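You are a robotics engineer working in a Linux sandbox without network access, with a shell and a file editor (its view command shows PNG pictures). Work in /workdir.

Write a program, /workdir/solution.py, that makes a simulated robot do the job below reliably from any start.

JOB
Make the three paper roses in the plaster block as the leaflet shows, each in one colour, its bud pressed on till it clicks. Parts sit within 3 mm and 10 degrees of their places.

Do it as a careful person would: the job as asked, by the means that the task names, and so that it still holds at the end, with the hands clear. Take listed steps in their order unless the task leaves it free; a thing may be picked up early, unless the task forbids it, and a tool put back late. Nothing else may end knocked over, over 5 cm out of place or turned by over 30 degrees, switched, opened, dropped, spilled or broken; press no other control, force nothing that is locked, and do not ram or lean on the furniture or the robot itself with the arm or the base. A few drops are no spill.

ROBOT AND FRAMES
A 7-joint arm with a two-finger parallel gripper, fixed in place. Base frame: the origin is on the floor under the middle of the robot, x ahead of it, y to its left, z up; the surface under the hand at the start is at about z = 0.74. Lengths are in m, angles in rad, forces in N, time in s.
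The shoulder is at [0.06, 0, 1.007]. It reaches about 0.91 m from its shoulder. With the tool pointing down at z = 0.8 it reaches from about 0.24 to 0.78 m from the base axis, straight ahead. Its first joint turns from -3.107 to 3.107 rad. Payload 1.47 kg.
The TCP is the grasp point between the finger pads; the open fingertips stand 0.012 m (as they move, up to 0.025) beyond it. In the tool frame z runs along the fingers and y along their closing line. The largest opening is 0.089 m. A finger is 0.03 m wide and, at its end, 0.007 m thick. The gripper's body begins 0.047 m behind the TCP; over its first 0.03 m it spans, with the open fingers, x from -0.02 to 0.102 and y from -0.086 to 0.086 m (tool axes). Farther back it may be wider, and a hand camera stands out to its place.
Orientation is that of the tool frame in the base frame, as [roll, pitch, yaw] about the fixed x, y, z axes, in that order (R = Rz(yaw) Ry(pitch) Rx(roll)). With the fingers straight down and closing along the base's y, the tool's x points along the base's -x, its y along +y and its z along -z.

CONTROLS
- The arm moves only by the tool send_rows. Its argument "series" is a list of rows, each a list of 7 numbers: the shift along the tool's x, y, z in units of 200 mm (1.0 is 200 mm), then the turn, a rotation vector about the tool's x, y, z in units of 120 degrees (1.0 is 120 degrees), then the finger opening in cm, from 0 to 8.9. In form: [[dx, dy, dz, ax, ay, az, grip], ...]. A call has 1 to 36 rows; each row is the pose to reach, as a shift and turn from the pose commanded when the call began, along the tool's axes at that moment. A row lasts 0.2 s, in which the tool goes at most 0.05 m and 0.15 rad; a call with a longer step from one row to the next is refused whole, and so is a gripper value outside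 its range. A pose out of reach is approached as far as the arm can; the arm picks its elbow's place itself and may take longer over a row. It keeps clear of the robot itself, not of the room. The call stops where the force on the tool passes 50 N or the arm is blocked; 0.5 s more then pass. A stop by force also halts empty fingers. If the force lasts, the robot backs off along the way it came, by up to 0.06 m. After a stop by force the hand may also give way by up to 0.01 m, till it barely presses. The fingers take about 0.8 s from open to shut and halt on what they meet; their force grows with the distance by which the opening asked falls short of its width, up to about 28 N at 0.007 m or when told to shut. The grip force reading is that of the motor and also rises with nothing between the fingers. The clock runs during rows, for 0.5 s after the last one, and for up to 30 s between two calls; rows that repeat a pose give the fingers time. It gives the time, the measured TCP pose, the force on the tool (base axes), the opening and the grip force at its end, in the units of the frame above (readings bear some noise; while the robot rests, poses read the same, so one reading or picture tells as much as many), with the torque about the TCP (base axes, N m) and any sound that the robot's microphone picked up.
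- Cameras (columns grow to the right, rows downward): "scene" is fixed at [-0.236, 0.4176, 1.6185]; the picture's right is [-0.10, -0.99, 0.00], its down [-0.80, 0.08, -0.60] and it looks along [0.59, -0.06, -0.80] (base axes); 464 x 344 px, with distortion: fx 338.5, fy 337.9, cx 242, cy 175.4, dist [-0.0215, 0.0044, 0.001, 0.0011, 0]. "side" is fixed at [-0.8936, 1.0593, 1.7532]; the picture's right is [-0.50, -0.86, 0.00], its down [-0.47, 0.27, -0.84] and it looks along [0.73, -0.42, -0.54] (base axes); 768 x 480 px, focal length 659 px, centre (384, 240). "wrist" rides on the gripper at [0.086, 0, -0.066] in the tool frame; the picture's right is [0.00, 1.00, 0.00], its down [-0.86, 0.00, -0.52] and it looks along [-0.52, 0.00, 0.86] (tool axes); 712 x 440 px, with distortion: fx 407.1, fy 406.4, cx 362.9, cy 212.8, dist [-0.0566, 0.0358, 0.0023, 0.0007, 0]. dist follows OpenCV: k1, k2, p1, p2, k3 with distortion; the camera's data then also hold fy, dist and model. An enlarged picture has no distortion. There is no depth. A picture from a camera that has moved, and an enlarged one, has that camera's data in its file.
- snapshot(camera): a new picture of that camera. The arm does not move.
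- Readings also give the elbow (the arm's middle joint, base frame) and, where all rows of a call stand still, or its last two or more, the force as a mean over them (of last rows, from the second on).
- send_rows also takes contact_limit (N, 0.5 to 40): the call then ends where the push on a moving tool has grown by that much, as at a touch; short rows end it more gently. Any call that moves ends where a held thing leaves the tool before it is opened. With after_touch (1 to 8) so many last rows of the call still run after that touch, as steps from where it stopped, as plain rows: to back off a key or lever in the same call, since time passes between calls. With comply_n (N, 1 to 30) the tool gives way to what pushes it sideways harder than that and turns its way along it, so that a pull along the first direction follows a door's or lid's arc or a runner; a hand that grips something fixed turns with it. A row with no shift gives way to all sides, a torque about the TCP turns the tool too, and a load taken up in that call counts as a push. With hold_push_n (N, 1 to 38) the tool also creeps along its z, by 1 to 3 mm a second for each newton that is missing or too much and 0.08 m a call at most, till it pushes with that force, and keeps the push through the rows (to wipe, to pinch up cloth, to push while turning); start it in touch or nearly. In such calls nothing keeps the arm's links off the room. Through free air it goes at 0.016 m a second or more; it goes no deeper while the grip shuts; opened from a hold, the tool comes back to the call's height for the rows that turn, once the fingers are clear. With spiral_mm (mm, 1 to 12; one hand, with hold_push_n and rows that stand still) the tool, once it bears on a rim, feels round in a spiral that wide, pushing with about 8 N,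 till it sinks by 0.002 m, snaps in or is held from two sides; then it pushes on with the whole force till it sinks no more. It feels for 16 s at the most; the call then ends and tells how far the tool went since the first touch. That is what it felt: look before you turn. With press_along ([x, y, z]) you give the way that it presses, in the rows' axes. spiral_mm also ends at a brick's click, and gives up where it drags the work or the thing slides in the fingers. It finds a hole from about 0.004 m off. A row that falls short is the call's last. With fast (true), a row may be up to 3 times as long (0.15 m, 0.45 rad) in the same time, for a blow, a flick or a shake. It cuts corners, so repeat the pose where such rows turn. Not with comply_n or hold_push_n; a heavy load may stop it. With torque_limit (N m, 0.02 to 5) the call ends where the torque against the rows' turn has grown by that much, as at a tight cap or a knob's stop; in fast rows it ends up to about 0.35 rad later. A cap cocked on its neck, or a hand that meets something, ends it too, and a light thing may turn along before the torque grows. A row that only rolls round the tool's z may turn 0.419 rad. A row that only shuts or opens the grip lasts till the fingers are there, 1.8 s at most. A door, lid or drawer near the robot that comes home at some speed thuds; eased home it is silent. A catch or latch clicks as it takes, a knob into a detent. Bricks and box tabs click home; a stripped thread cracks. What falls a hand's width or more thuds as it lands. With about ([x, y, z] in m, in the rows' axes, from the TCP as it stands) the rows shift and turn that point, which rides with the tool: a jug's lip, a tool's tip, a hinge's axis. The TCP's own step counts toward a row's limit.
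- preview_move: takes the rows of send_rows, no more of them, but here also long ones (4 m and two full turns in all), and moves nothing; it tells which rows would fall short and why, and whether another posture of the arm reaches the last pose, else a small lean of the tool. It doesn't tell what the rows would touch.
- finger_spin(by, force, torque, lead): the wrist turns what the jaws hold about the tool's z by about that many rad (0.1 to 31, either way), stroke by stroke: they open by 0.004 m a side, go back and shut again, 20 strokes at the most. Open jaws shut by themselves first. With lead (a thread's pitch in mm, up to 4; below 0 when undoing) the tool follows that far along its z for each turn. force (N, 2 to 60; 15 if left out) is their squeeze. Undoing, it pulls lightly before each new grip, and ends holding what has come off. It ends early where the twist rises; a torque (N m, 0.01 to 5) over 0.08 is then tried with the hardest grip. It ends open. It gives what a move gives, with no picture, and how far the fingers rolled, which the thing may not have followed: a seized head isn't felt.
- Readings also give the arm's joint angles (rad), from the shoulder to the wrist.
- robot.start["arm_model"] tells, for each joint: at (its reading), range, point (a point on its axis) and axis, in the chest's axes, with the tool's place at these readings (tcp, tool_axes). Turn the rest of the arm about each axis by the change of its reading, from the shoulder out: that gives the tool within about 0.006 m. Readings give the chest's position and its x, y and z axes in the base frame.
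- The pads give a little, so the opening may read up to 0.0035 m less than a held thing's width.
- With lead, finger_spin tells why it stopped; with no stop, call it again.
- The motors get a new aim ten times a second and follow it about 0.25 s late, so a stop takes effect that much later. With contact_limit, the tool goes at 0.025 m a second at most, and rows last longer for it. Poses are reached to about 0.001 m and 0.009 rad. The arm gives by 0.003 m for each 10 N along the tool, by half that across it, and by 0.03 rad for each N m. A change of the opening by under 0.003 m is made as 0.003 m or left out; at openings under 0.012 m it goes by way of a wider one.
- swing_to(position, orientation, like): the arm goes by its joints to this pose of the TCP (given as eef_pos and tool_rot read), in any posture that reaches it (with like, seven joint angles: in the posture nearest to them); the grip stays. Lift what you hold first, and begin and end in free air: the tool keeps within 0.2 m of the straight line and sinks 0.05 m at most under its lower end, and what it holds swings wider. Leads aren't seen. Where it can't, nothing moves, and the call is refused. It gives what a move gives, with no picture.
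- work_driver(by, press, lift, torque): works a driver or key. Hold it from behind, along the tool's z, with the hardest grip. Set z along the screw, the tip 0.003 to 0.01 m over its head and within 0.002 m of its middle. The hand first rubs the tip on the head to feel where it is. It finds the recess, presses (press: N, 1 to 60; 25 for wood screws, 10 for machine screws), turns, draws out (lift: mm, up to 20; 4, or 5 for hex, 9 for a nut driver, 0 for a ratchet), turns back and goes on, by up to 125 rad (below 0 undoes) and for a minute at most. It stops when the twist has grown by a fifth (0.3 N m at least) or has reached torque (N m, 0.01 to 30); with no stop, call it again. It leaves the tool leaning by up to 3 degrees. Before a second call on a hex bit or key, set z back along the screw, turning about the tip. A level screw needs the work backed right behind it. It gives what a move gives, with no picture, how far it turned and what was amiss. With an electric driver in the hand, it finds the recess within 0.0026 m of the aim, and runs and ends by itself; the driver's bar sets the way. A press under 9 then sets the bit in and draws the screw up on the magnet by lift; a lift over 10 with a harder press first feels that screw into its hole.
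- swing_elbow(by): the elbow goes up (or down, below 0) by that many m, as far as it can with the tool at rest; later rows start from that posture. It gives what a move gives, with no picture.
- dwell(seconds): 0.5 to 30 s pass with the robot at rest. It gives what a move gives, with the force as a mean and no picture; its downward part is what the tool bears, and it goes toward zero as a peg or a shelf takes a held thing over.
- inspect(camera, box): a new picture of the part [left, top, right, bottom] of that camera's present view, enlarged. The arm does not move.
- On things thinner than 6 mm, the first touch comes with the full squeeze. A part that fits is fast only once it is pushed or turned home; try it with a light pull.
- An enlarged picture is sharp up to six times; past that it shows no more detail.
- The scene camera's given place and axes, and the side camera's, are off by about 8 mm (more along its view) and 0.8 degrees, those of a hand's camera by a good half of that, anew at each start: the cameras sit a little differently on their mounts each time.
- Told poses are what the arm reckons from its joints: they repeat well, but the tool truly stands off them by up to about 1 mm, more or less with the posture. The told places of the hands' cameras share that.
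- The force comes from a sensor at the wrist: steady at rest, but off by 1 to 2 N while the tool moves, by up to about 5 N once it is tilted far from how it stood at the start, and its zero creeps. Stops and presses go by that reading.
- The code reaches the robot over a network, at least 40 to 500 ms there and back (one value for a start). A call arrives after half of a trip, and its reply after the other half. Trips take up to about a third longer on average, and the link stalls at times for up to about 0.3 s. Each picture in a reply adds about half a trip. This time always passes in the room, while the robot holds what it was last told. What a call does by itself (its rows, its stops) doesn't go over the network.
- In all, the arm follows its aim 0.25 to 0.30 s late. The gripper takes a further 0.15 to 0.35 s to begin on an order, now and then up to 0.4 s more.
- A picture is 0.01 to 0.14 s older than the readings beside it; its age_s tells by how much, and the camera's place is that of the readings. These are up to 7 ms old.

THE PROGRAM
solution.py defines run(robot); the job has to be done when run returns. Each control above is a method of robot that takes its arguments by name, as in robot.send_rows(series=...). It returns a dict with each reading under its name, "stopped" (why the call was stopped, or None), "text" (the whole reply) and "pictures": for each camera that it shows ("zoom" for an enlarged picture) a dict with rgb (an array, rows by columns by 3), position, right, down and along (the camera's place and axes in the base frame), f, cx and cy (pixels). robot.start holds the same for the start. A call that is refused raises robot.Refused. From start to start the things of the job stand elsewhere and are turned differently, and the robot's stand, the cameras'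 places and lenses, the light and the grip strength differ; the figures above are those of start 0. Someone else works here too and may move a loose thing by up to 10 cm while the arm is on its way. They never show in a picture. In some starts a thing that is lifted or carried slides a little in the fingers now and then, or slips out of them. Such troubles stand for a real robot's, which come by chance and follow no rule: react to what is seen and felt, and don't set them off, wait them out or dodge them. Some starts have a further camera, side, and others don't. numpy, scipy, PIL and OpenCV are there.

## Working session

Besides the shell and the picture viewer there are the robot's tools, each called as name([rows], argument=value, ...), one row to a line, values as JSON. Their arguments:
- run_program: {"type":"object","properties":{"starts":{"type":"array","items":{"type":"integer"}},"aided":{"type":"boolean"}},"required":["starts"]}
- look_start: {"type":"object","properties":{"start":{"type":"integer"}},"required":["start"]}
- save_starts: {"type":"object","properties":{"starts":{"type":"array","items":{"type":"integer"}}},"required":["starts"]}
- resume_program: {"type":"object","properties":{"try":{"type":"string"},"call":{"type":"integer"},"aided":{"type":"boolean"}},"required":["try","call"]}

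Start 0 reads:
clock: 0.0
eef_pos: [0.4219, 0.0967, 1.0441]
tool_rot: [3.141, 0.0, 3.14]
ft_force: [0.0, 0.0, 0.0]
moment: [0.0, 0.0, 0.0]
grip_width: 0.0888
grasp_force: 0.1
joint angles: [1.525, -0.724, -0.925, 2.136, -0.559, 1.506, -2.356]
elbow: [0.0941, -0.1721, 1.247]
chest position: [0.0001, 0.0001, 1.007]
chest axes: [[1.0, 0.0, 0.0], [0.0, 1.0, 0.0], [0.0, 0.0, 1.0]]
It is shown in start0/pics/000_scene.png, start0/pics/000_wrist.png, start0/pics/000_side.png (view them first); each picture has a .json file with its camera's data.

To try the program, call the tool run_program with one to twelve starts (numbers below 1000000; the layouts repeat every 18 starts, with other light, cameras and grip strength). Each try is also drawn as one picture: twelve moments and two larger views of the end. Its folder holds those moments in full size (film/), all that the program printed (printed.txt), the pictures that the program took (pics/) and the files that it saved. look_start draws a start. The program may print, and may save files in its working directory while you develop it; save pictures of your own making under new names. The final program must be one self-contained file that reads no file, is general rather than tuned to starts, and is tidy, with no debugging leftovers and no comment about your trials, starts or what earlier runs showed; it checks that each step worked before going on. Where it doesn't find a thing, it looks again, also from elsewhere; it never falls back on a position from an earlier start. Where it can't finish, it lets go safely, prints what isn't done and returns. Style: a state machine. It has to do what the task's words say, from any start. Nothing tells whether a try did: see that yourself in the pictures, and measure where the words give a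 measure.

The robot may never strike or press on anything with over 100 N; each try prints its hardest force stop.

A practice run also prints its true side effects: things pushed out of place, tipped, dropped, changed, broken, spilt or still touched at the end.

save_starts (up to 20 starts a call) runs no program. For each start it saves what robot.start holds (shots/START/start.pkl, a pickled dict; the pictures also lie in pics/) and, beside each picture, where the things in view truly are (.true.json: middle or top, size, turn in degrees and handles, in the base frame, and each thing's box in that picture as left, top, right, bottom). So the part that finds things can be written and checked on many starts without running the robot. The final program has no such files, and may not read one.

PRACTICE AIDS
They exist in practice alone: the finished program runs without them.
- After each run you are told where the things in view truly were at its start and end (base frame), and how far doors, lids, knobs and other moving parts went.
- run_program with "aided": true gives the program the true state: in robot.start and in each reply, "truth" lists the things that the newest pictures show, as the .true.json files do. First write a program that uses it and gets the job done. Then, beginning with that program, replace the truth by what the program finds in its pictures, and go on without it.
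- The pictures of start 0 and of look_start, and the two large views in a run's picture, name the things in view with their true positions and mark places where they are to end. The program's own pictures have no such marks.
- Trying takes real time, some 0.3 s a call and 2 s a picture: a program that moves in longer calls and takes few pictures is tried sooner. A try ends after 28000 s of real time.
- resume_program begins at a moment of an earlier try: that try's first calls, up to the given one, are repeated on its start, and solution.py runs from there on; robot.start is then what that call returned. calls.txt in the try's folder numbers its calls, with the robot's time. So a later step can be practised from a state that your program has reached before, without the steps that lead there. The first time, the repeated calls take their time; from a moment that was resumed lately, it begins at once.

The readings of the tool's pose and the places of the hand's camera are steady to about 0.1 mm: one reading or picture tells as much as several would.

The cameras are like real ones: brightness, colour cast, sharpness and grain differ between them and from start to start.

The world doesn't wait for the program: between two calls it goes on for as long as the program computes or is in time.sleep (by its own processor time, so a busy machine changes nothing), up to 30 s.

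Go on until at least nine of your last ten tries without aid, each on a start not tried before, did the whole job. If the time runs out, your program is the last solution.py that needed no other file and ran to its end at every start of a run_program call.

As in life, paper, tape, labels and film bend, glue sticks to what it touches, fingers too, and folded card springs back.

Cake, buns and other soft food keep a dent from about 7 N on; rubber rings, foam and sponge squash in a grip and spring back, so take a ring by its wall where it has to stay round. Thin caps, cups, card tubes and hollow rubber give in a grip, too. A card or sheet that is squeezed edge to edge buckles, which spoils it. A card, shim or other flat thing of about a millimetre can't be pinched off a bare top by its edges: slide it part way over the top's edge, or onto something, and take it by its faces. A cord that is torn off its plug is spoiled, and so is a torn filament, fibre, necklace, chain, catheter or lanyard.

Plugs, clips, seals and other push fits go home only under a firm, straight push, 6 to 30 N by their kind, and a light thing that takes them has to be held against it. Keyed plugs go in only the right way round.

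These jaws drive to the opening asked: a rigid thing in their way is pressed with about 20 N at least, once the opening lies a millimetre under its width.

```bash
cd /workdir; ls -laR . | head -50; for f in start0/pics/*.json; do echo $f; cat $f; echo; done; nproc; free -g; python3 -c "import cv2, scipy, numpy; print(cv2.__version__, scipy.__version__, numpy.__version__)"
```

```text
.:
total 16
drwxr-xr-x  4 agent agent 4096 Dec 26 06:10 .
drwxr-xr-x 22 root  root  4096 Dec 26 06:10 ..
drwxr-xr-x  2 agent agent 4096 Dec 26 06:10 pics
drwxr-xr-x  3 agent agent 4096 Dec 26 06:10 start0

./pics:
total 8
drwxr-xr-x 2 agent agent 4096 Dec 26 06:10 .
drwxr-xr-x 4 agent agent 4096 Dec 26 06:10 ..

./start0:
total 12
drwxr-xr-x 3 agent agent 4096 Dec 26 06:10 .
drwxr-xr-x 4 agent agent 4096 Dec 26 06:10 ..
drwxr-xr-x 2 agent agent 4096 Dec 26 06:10 pics

./start0/pics:
total 1248
drwxr-xr-x 2 agent agent   4096 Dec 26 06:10 .
drwxr-xr-x 3 agent agent   4096 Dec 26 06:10 ..
-rw-r--r-- 1 agent agent    276 Jan  1  1970 000_scene.json
-rw-r--r-- 1 agent agent 279365 Jan  1  1970 000_scene.png
-rw-r--r-- 1 agent agent    200 Jan  1  1970 000_side.json
-rw-r--r-- 1 agent agent 513712 Jan  1  1970 000_side.png
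-rw-r--r-- 1 agent agent    274 Jan  1  1970 000_wrist.json
-rw-r--r-- 1 agent agent 455337 Jan  1  1970 000_wrist.png
start0/pics/000_scene.json
{"position": [-0.236, 0.4176, 1.6185], "right": [-0.1026, -0.9947, 0.0], "down": [-0.7991, 0.0824, -0.5956], "along": [0.5924, -0.0611, -0.8033], "f": 338.5, "cx": 242.0, "cy": 175.4, "fy": 337.9, "dist": [-0.0215, 0.0044, 0.001, 0.0011, 0], "model": "radial", "age_s": 0.095}
start0/pics/000_side.json
{"position": [-0.8936, 1.0593, 1.7532], "right": [-0.5038, -0.8638, 0.0], "down": [-0.4682, 0.2731, -0.8403], "along": [0.7259, -0.4234, -0.5421], "f": 659.4, "cx": 384.0, "cy": 240.0, "age_s": 0.118}
start0/pics/000_wrist.json
{"position": [0.3351, 0.0962, 1.1099], "right": [0.0007, 1.0, 0.0002], "down": [0.8559, -0.0007, 0.5171], "along": [0.5171, -0.0002, -0.8559], "f": 407.1, "cx": 362.9, "cy": 212.8, "fy": 406.4, "dist": [-0.0566, 0.0358, 0.0023, 0.0007, 0], "model": "radial", "age_s": 0.119}
2
               total        used        free      shared  buff/cache   available
Mem:               3           0           3           0           0           3
Swap:              0           0           0
4.12.0 1.16.1 2.3.5
```

View /workdir/start0/pics/000_scene.png

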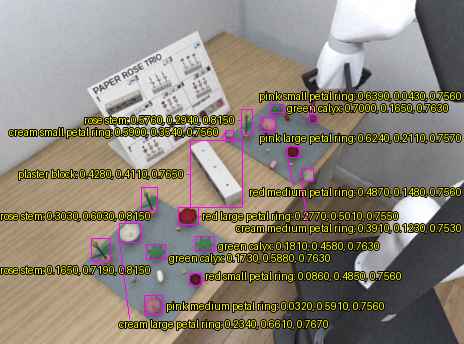

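View /workdir/start0/pics/000_wrist.png

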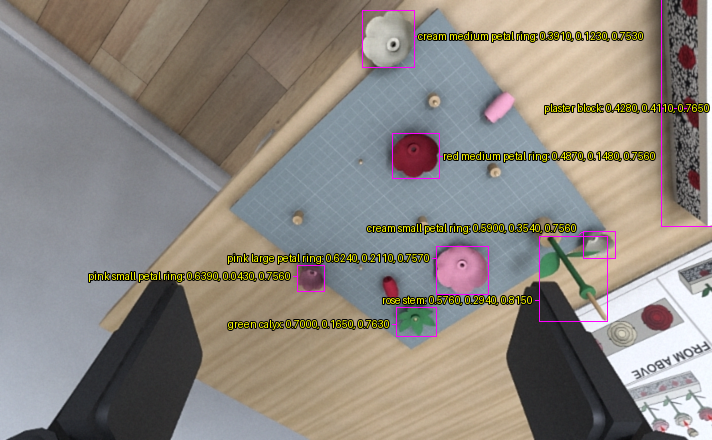

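View /workdir/start0/pics/000_side.png

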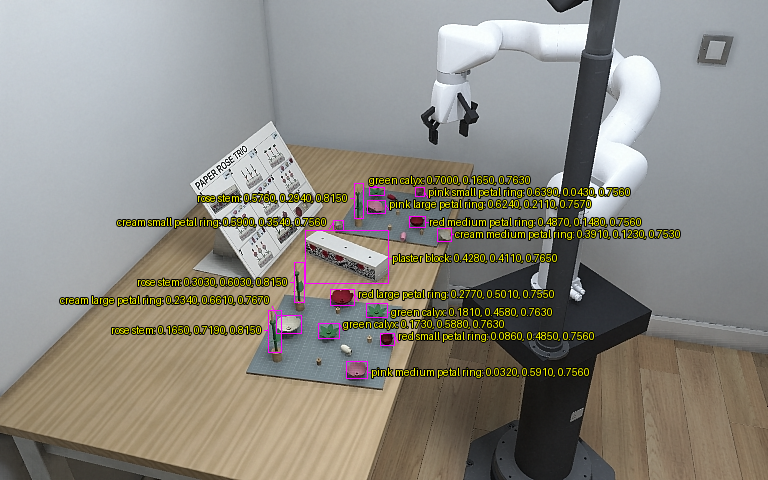

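save_starts(starts=[0,1,2,3,4,5,6,7,8,9,10,11,12,13,14,15,16,17])

```text
shots/0: start.pkl, pics/000_scene.true.json, pics/000_wrist.true.json, pics/000_side.true.json
shots/1: start.pkl, pics/000_scene.true.json, pics/000_wrist.true.json, pics/000_side.true.json
shots/2: start.pkl, pics/000_scene.true.json, pics/000_wrist.true.json, pics/000_side.true.json
shots/3: start.pkl, pics/000_scene.true.json, pics/000_wrist.true.json, pics/000_side.true.json
shots/4: start.pkl, pics/000_scene.true.json, pics/000_wrist.true.json, pics/000_side.true.json
shots/5: start.pkl, pics/000_scene.true.json, pics/000_wrist.true.json, pics/000_side.true.json
shots/6: start.pkl, pics/000_scene.true.json, pics/000_wrist.true.json, pics/000_side.true.json
shots/7: start.pkl, pics/000_scene.true.json, pics/000_wrist.true.json, pics/000_side.true.json
shots/8: start.pkl, pics/000_scene.true.json, pics/000_wrist.true.json, pics/000_side.true.json
shots/9: start.pkl, pics/000_scene.true.json, pics/000_wrist.true.json, pics/000_side.true.json
shots/10: start.pkl, pics/000_scene.true.json, pics/000_wrist.true.json, pics/000_side.true.json
shots/11: start.pkl, pics/000_scene.true.json, pics/000_wrist.true.json, pics/000_side.true.json
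shots/12: start.pkl, pics/000_scene.true.json, pics/000_wrist.true.json, pics/000_side.true.json
shots/13: start.pkl, pics/000_scene.true.json, pics/000_wrist.true.json, pics/000_side.true.json
shots/14: start.pkl, pics/000_scene.true.json, pics/000_wrist.true.json, pics/000_side.true.json
shots/15: start.pkl, pics/000_scene.true.json, pics/000_wrist.true.json, pics/000_side.true.json
shots/16: start.pkl, pics/000_scene.true.json, pics/000_wrist.true.json, pics/000_side.true.json
shots/17: start.pkl, pics/000_scene.true.json, pics/000_wrist.true.json, pics/000_side.true.json
```

```bash
cd /workdir; ls -la shots/0 shots/0/pics; cat shots/0/pics/000_side.true.json; echo; cat shots/0/pics/000_wrist.true.json; python3 -c "
import pickle
d=pickle.load(open('shots/0/start.pkl','rb'))
for k,v in d.items():
    if k=='pictures':
        for c,p in v.items(): print(c,{a:(b if a!='rgb' else b.shape) for a,b in p.items()})
    else: print(k,v)
"
```

```text
shots/0:
total 2484
drwxr-xr-x  3 agent agent    4096 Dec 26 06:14 .
drwxr-xr-x 20 agent agent    4096 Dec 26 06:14 ..
drwxr-xr-x  2 agent agent    4096 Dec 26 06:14 pics
-rw-r--r--  1 agent agent 2527876 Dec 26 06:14 start.pkl

shots/0/pics:
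total 1228
drwxr-xr-x 2 agent agent   4096 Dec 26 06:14 .
drwxr-xr-x 3 agent agent   4096 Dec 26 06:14 ..
-rw-r--r-- 1 agent agent    276 Jan  1  1970 000_scene.json
-rw-r--r-- 1 agent agent 260325 Jan  1  1970 000_scene.png
-rw-r--r-- 1 agent agent   2865 Jan  1  1970 000_scene.true.json
-rw-r--r-- 1 agent agent    200 Jan  1  1970 000_side.json
-rw-r--r-- 1 agent agent 502675 Jan  1  1970 000_side.png
-rw-r--r-- 1 agent agent   2866 Jan  1  1970 000_side.true.json
-rw-r--r-- 1 agent agent    274 Jan  1  1970 000_wrist.json
-rw-r--r-- 1 agent agent 455208 Jan  1  1970 000_wrist.png
-rw-r--r-- 1 agent agent   2632 Jan  1  1970 000_wrist.true.json
{"time_s": 0.0, "things": [{"name": "plaster block", "centre": [0.428, 0.411, 0.765], "size": [0.236, 0.058, 0.05], "yaw": 25.0, "tilt": 0, "foot_top_z": [0.74, 0.79], "box": [305, 230, 388, 283]}, {"name": "rose stem", "centre": [0.165, 0.719, 0.815], "size": [0.06, 0.017, 0.139], "yaw": -40.0, "tilt": 0, "foot_top_z": [0.746, 0.885], "box": [268, 310, 281, 352]}, {"name": "green calyx", "centre": [0.173, 0.588, 0.763], "size": [0.053, 0.047, 0.01], "yaw": -40.0, "tilt": 0, "foot_top_z": [0.758, 0.768], "box": [318, 323, 339, 338]}, {"name": "red large petal ring", "centre": [0.277, 0.501, 0.755], "size": [0.056, 0.054, 0.018], "yaw": -171.0, "tilt": 0, "foot_top_z": [0.746, 0.764], "box": [330, 289, 354, 305]}, {"name": "red medium petal ring", "centre": [0.487, 0.148, 0.756], "size": [0.043, 0.042, 0.02], "yaw": -3.0, "tilt": 0, "foot_top_z": [0.746, 0.766], "box": [409, 216, 425, 227]}, {"name": "red small petal ring", "centre": [0.086, 0.485, 0.756], "size": [0.029, 0.028, 0.02], "yaw": -73.0, "tilt": 0, "foot_top_z": [0.746, 0.766], "box": [380, 333, 394, 345]}, {"name": "rose stem", "centre": [0.303, 0.603, 0.815], "size":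 [0.06, 0.017, 0.139], "yaw": -40.0, "tilt": 0, "foot_top_z": [0.746, 0.885], "box": [294, 262, 304, 302]}, {"name": "green calyx", "centre": [0.181, 0.458, 0.763], "size": [0.053, 0.047, 0.01], "yaw": -40.0, "tilt": 0, "foot_top_z": [0.758, 0.768], "box": [366, 303, 387, 317]}, {"name": "cream large petal ring", "centre": [0.234, 0.661, 0.767], "size": [0.056, 0.054, 0.018], "yaw": -40.0, "tilt": 0, "foot_top_z": [0.758, 0.776], "box": [276, 315, 301, 333]}, {"name": "cream medium petal ring", "centre": [0.391, 0.123, 0.753], "size": [0.043, 0.042, 0.02], "yaw": 112.0, "tilt": 33, "foot_top_z": [0.73, 0.777], "box": [437, 228, 451, 241]}, {"name": "cream small petal ring", "centre": [0.59, 0.354, 0.756], "size": [0.029, 0.028, 0.02], "yaw": -141.0, "tilt": 0, "foot_top_z": [0.746, 0.766], "box": [333, 220, 343, 230]}, {"name": "rose stem", "centre": [0.576, 0.294, 0.815], "size": [0.06, 0.017, 0.139], "yaw": -46.0, "tilt": 0, "foot_top_z": [0.746, 0.885], "box": [354, 183, 363, 218]}, {"name": "green calyx", "centre": [0.7, 0.165, 0.763], "size": [0.053, 0.047, 0.01], "yaw": -46.0, "tilt": 0, "foot_top_z": [0.758, 0.768], "box": [369, 187, 384, 195]}, {"name": "pink large petal ring", "centre": [0.624, 0.211, 0.757], "size": [0.056, 0.054, 0.018], "yaw": 129.0, "tilt": 20, "foot_top_z": [0.737, 0.778], "box": [367, 200, 385, 213]}, {"name": "pink medium petal ring", "centre": [0.032, 0.591, 0.756], "size": [0.043, 0.042, 0.02], "yaw": 52.0, "tilt": 0, "foot_top_z": [0.746, 0.766], "box": [346, 361, 367, 378]}, {"name": "pink small petal ring", "centre": [0.639, 0.043, 0.756], "size": [0.029, 0.028, 0.02], "yaw": 101.0, "tilt": 0, "foot_top_z": [0.746, 0.766], "box": [415, 187, 424, 196]}]}
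{"time_s": 0.0, "things": [{"name": "plaster block", "centre": [0.428, 0.411, 0.765], "size": [0.236, 0.058, 0.05], "yaw": 25.0, "tilt": 0, "foot_top_z": [0.74, 0.79], "box": [661, -14, 731, 226]}, {"name": "rose stem", "centre": [0.165, 0.719, 0.815], "size": [0.06, 0.017, 0.139], "yaw": -40.0, "tilt": 0, "foot_top_z": [0.746, 0.885]}, {"name": "green calyx", "centre": [0.173, 0.588, 0.763], "size": [0.053, 0.047, 0.01], "yaw": -40.0, "tilt": 0, "foot_top_z": [0.758, 0.768]}, {"name": "red large petal ring", "centre": [0.277, 0.501, 0.755], "size": [0.056, 0.054, 0.018], "yaw": -171.0, "tilt": 0, "foot_top_z": [0.746, 0.764]}, {"name": "red medium petal ring", "centre": [0.487, 0.148, 0.756], "size": [0.043, 0.042, 0.02], "yaw": -3.0, "tilt": 0, "foot_top_z": [0.746, 0.766], "box": [392, 133, 439, 178]}, {"name": "red small petal ring", "centre": [0.086, 0.485, 0.756], "size": [0.029, 0.028, 0.02], "yaw": -73.0, "tilt": 0, "foot_top_z": [0.746, 0.766]}, {"name": "rose stem", "centre": [0.303, 0.603, 0.815], "size": [0.06, 0.017, 0.139], "yaw": -40.0, "tilt": 0, "foot_top_z": [0.746, 0.885]}, {"name": "green calyx", "centre": [0.181, 0.458, 0.763], "size": [0.053, 0.047, 0.01], "yaw": -40.0, "tilt": 0, "foot_top_z": [0.758, 0.768]}, {"name": "cream large petal ring", "centre": [0.234, 0.661, 0.767], "size": [0.056, 0.054, 0.018], "yaw": -40.0, "tilt": 0, "foot_top_z": [0.758, 0.776]}, {"name": "cream medium petal ring", "centre": [0.391, 0.123, 0.753], "size": [0.043, 0.042, 0.02], "yaw": 112.0, "tilt": 33, "foot_top_z": [0.73, 0.777], "box": [362, 10, 414, 67]}, {"name": "cream small petal ring", "centre": [0.59, 0.354, 0.756], "size": [0.029, 0.028, 0.02], "yaw": -141.0, "tilt": 0, "foot_top_z": [0.746, 0.766], "box": [583, 231, 615, 258]}, {"name": "rose stem", "centre":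 [0.576, 0.294, 0.815], "size": [0.06, 0.017, 0.139], "yaw": -46.0, "tilt": 0, "foot_top_z": [0.746, 0.885], "box": [539, 236, 607, 321]}, {"name": "green calyx", "centre": [0.7, 0.165, 0.763], "size": [0.053, 0.047, 0.01], "yaw": -46.0, "tilt": 0, "foot_top_z": [0.758, 0.768], "box": [396, 307, 436, 336]}, {"name": "pink large petal ring", "centre": [0.624, 0.211, 0.757], "size": [0.056, 0.054, 0.018], "yaw": 129.0, "tilt": 20, "foot_top_z": [0.737, 0.778], "box": [436, 246, 488, 294]}, {"name": "pink medium petal ring", "centre": [0.032, 0.591, 0.756], "size": [0.043, 0.042, 0.02], "yaw": 52.0, "tilt": 0, "foot_top_z": [0.746, 0.766]}, {"name": "pink small petal ring", "centre": [0.639, 0.043, 0.756], "size": [0.029, 0.028, 0.02], "yaw": 101.0, "tilt": 0, "foot_top_z": [0.746, 0.766], "box": [297, 265, 324, 291]}]}stopped None
text clock: 0.0
eef_pos: [0.4219, 0.0967, 1.0441]
tool_rot: [3.141, 0.0, 3.14]
ft_force: [0.0, 0.0, 0.0]
moment: [0.0, 0.0, 0.0]
grip_width: 0.0888
grasp_force: 0.1
joint angles: [1.525, -0.724, -0.925, 2.136, -0.559, 1.506, -2.356]
elbow: [0.0941, -0.1721, 1.247]
chest position: [0.0001, 0.0001, 1.007]
chest axes: [[1.0, 0.0, 0.0], [0.0, 1.0, 0.0], [0.0, 0.0, 1.0]]
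clock 0.0
eef_pos [0.4219, 0.0967, 1.0441]
tool_rot [3.141, 0.0, 3.14]
ft_force [0.0, 0.0, 0.0]
moment [0.0, 0.0, 0.0]
grip_width 0.0888
grasp_force 0.1
joint angles [1.525, -0.724, -0.925, 2.136, -0.559, 1.506, -2.356]
elbow [0.0941, -0.1721, 1.247]
chest position [0.0001, 0.0001, 1.007]
chest axes [[1.0, 0.0, 0.0], [0.0, 1.0, 0.0], [0.0, 0.0, 1.0]]
scene {'position': array([-0.236 ,  0.4176,  1.6185]), 'right': array([-0.1026, -0.9947,  0.    ]), 'down': array([-0.7991,  0.0824, -0.5956]), 'along': array([ 0.5924, -0.0611, -0.8033]), 'f': 338.5, 'cx': 242.0, 'cy': 175.4, 'fy': 337.9, 'dist': array([-0.0215,  0.0044,  0.001 ,  0.0011,  0.    ]), 'model': 'radial', 'age_s': 0.095, 'rgb': (344, 464, 3)}
wrist {'position': array([0.3351, 0.0962, 1.1099]), 'right': array([7.e-04, 1.e+00, 2.e-04]), 'down': array([ 8.559e-01, -7.000e-04,  5.171e-01]), 'along': array([ 5.171e-01, -2.000e-04, -8.559e-01]), 'f': 407.1, 'cx': 362.9, 'cy': 212.8, 'fy': 406.4, 'dist': array([-0.0566,  0.0358,  0.0023,  0.0007,  0.    ]), 'model': 'radial', 'age_s': 0.119, 'rgb': (440, 712, 3)}
side {'position': array([-0.8936,  1.0593,  1.7532]), 'right': array([-0.5038, -0.8638,  0.    ]), 'down': array([-0.4682,  0.2731, -0.8403]), 'along': array([ 0.7259, -0.4234, -0.5421]), 'f': 659.4, 'cx': 384.0, 'cy': 240.0, 'age_s': 0.118, 'rgb': (480, 768, 3)}
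arm_model {'at': [1.52489, -0.72414, -0.92415, 2.13681, -0.55885, 1.50639, -2.35619], 'range': [[-3.05433, 3.05433], [-2.02458, 2.05949], [-3.05433, 3.05433], [-0.05236, 3.15905], [-3.05433, 3.05433], [-1.65806, 3.10669], [-3.05433, 3.05433]], 'point': [[0.06, 0.0, 0.0], [0.06, 0.0, 0.0], [0.0511, -0.1939, 0.2195], [0.094, -0.1722, 0.2404], [0.3681, 0.0431, 0.2838], [0.3681, 0.0431, 0.2838], [0.4219, 0.0967, 0.1868]], 'axis': [[0.0, 0.0, 1.0], [-0.999, 0.0458, 0.0], [-0.0304, -0.6619, 0.749], [-0.5744, 0.6248, 0.5288], [0.7067, 0.7046, -0.0648], [-0.7061, 0.7081, -0.0004], [0.0, -0.0006, -1.0]], 'slides': [False, False, False, False, False, False, False], 'tcp': [0.4219, 0.0966, 0.037], 'tool_axes': [[-1.0, 0.0015, 0.0], [0.0015, 1.0, -0.0006], [0.0, -0.0006, -1.0]]}
```

```bash
cd /workdir; mkdir -p v; python3 -c "
import cv2,numpy as np,glob
for cam,(w,h),nc in [('scene',(464,344),3),('side',(512,320),3)]:
  for part in range(2):
    ims=[]
    for s in range(part*9,part*9+9):
        im=cv2.imread(f'shots/{s}/pics/000_{cam}.png')
        im=cv2.resize(im,(w,h),interpolation=cv2.INTER_AREA)
        cv2.putText(im,str(s),(5,20),0,0.7,(0,255,255),2)
        ims.append(im)
    cv2.imwrite(f'v/{cam}{part}.png',np.vstack([np.hstack(ims[i:i+3]) for i in range(0,9,3)]))
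"
python3 -c "
import pickle
for s in range(18):
    d=pickle.load(open(f'shots/{s}/start.pkl','rb'))
    print(s,d['eef_pos'],d['tool_rot'],d['chest position'],{c:(p['rgb'].shape,p['f']) for c,p in d['pictures'].items()}, d['pictures']['scene']['position'], d['joint angles'])
"
```

```text
0 [0.4219, 0.0967, 1.0441] [3.141, 0.0, 3.14] [0.0001, 0.0001, 1.007] {'scene': ((344, 464, 3), 338.5), 'wrist': ((440, 712, 3), 407.1), 'side': ((480, 768, 3), 659.4)} [-0.236   0.4176  1.6185] [1.525, -0.724, -0.925, 2.136, -0.559, 1.506, -2.356]
1 [0.2641, 0.3007, 1.0124] [3.141, -0.002, 3.14] [-0.0, 0.0001, 1.007] {'scene': ((344, 464, 3), 475.0), 'wrist': ((440, 712, 3), 407.1), 'side': ((480, 768, 3), 540.7)} [-0.6826  0.6916  1.5614] [0.981, -0.384, -0.007, 2.288, -0.002, 1.239, -2.166]
2 [0.5048, 0.0298, 1.0157] [-3.14, 0.002, 3.142] [0.0002, -0.0001, 1.0071] {'scene': ((344, 464, 3), 320.9), 'wrist': ((440, 712, 3), 407.1), 'side': ((480, 768, 3), 659.4)} [0.1782 0.6743 1.4947] [1.595, -0.559, -1.258, 1.988, -0.543, 1.375, -2.637]
3 [0.3912, -0.0159, 1.0719] [-3.14, 0.0, 3.141] [0.0, 0.0001, 1.0071] {'scene': ((344, 464, 3), 393.3), 'wrist': ((440, 712, 3), 407.1), 'side': ((480, 768, 3), 491.9)} [-0.3273  0.299   1.5965] [1.421, -1.058, -0.826, 2.138, -0.719, 1.808, -2.412]
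4 [0.3831, 0.0807, 1.0582] [-3.142, 0.0, -3.141] [0.0001, 0.0, 1.007] {'scene': ((344, 464, 3), 351.5), 'wrist': ((440, 712, 3), 407.1), 'side': ((480, 768, 3), 659.4)} [ 0.3136 -0.6975  1.5572] [1.182, -0.693, -0.67, 2.225, -0.408, 1.497, -2.477]
5 [0.4217, -0.2972, 1.0074] [3.141, 0.0, -3.142] [0.0002, -0.0001, 1.0069] {'scene': ((344, 464, 3), 375.1), 'wrist': ((440, 712, 3), 407.1), 'side': ((480, 768, 3), 527.4)} [0.0085 0.7314 1.3882] [-0.665, -0.028, -0.023, 1.957, 0.0, 1.215, 2.454]
6 [0.3742, 0.115, 1.0758] [-3.14, -0.002, -3.14] [-0.0, 0.0, 1.0072] {'scene': ((344, 464, 3), 416.4), 'wrist': ((440, 712, 3), 407.1), 'side': ((480, 768, 3), 554.9)} [-0.0148 -0.6407  1.4101] [1.213, -0.641, -0.614, 2.171, -0.353, 1.522, -2.426]
7 [0.2899, 0.4207, 1.0406] [-3.142, 0.0, -3.14] [0.0002, 0.0, 1.007] {'scene': ((344, 464, 3), 385.5), 'wrist': ((440, 712, 3), 407.1), 'side': ((480, 768, 3), 445.1)} [-0.4173  0.3654  1.4484] [1.025, 0.0, 0.047, 1.829, 0.0, 1.312, -2.073]
8 [0.4153, -0.3115, 1.0251] [-3.142, 0.0, -3.14] [0.0, -0.0, 1.0069] {'scene': ((344, 464, 3), 332.7), 'wrist': ((440, 712, 3), 407.1), 'side': ((480, 768, 3), 544.8)} [0.1736 0.5394 1.6024] [-0.696, -0.021, -0.024, 1.897, 0.0, 1.265, 2.421]
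9 [0.4294, 0.317, 1.0104] [-3.14, -0.002, 3.141] [0.0001, 0.0002, 1.0071] {'scene': ((344, 464, 3), 451.8), 'wrist': ((440, 712, 3), 407.1), 'side': ((480, 768, 3), 571.4)} [-0.0788 -0.6173  1.4569] [0.675, 0.035, 0.035, 1.876, -0.002, 1.234, -2.431]
10 [0.3983, -0.2358, 1.0911] [-3.142, 0.0, -3.141] [0.0001, -0.0001, 1.0069] {'scene': ((344, 464, 3), 379.3), 'wrist': ((440, 712, 3), 407.1), 'side': ((480, 768, 3), 659.4)} [-0.0221  0.7248  1.4636] [-0.695, -0.222, 0.075, 1.92, 0.017, 1.443, 2.517]
11 [0.2522, 0.3945, 1.0281] [3.141, 0.0, 3.14] [-0.0001, -0.0, 1.0071] {'scene': ((344, 464, 3), 377.0), 'wrist': ((440, 712, 3), 407.1), 'side': ((480, 768, 3), 577.5)} [ 0.6826 -0.3862  1.4809] [1.093, -0.134, 0.023, 2.011, 0.003, 1.265, -2.026]
12 [0.206, 0.3131, 1.0664] [-3.14, 0.002, -3.14] [-0.0002, -0.0001, 1.0071] {'scene': ((344, 464, 3), 475.0), 'wrist': ((440, 712, 3), 407.1), 'side': ((480, 768, 3), 506.5)} [ 0.4489 -0.5195  1.9609] [1.08, -0.452, 0.044, 2.189, 0.017, 1.405, -2.026]
13 [0.4563, -0.0768, 1.0223] [-3.141, 0.0, -3.14] [0.0, 0.0001, 1.007] {'scene': ((344, 464, 3), 475.0), 'wrist': ((440, 712, 3), 407.1), 'side': ((480, 768, 3), 547.2)} [0.0615 0.8236 1.9004] [-0.693, -0.279, 0.445, 2.14, 0.126, 1.258, 2.84]
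14 [0.3916, -0.0243, 1.0572] [3.14, 0.0, 3.14] [0.0002, -0.0, 1.007] {'scene': ((344, 464, 3), 370.6), 'wrist': ((440, 712, 3), 407.1), 'side': ((480, 768, 3), 547.8)} [0.1729 0.6615 1.4845] [1.419, -1.108, -0.846, 2.175, -0.759, 1.806, -2.407]
15 [0.2045, 0.4718, 1.0568] [-3.141, 0.0, -3.14] [0.0, 0.0002, 1.0071] {'scene': ((344, 464, 3), 372.8), 'wrist': ((440, 712, 3), 407.1), 'side': ((480, 768, 3), 549.6)} [ 0.5626 -0.2763  1.5732] [1.258, 0.047, 0.014, 1.728, 0.0, 1.367, -1.869]
16 [0.4312, 0.0222, 1.0897] [3.142, 0.0, -3.141] [-0.0, 0.0001, 1.007] {'scene': ((344, 464, 3), 336.5), 'wrist': ((440, 712, 3), 407.1), 'side': ((480, 768, 3), 624.7)} [-0.1659  0.5976  1.5878] [1.393, -0.749, -0.89, 2.007, -0.56, 1.649, -2.532]
17 [0.4395, -0.1446, 1.0082] [-3.14, 0.002, -3.14] [0.0, 0.0002, 1.0069] {'scene': ((344, 464, 3), 348.9), 'wrist': ((440, 712, 3), 407.1), 'side': ((480, 768, 3), 491.1)} [-0.021   0.7827  1.3989] [-0.785, -0.257, 0.382, 2.169, 0.101, 1.211, 2.69]
```

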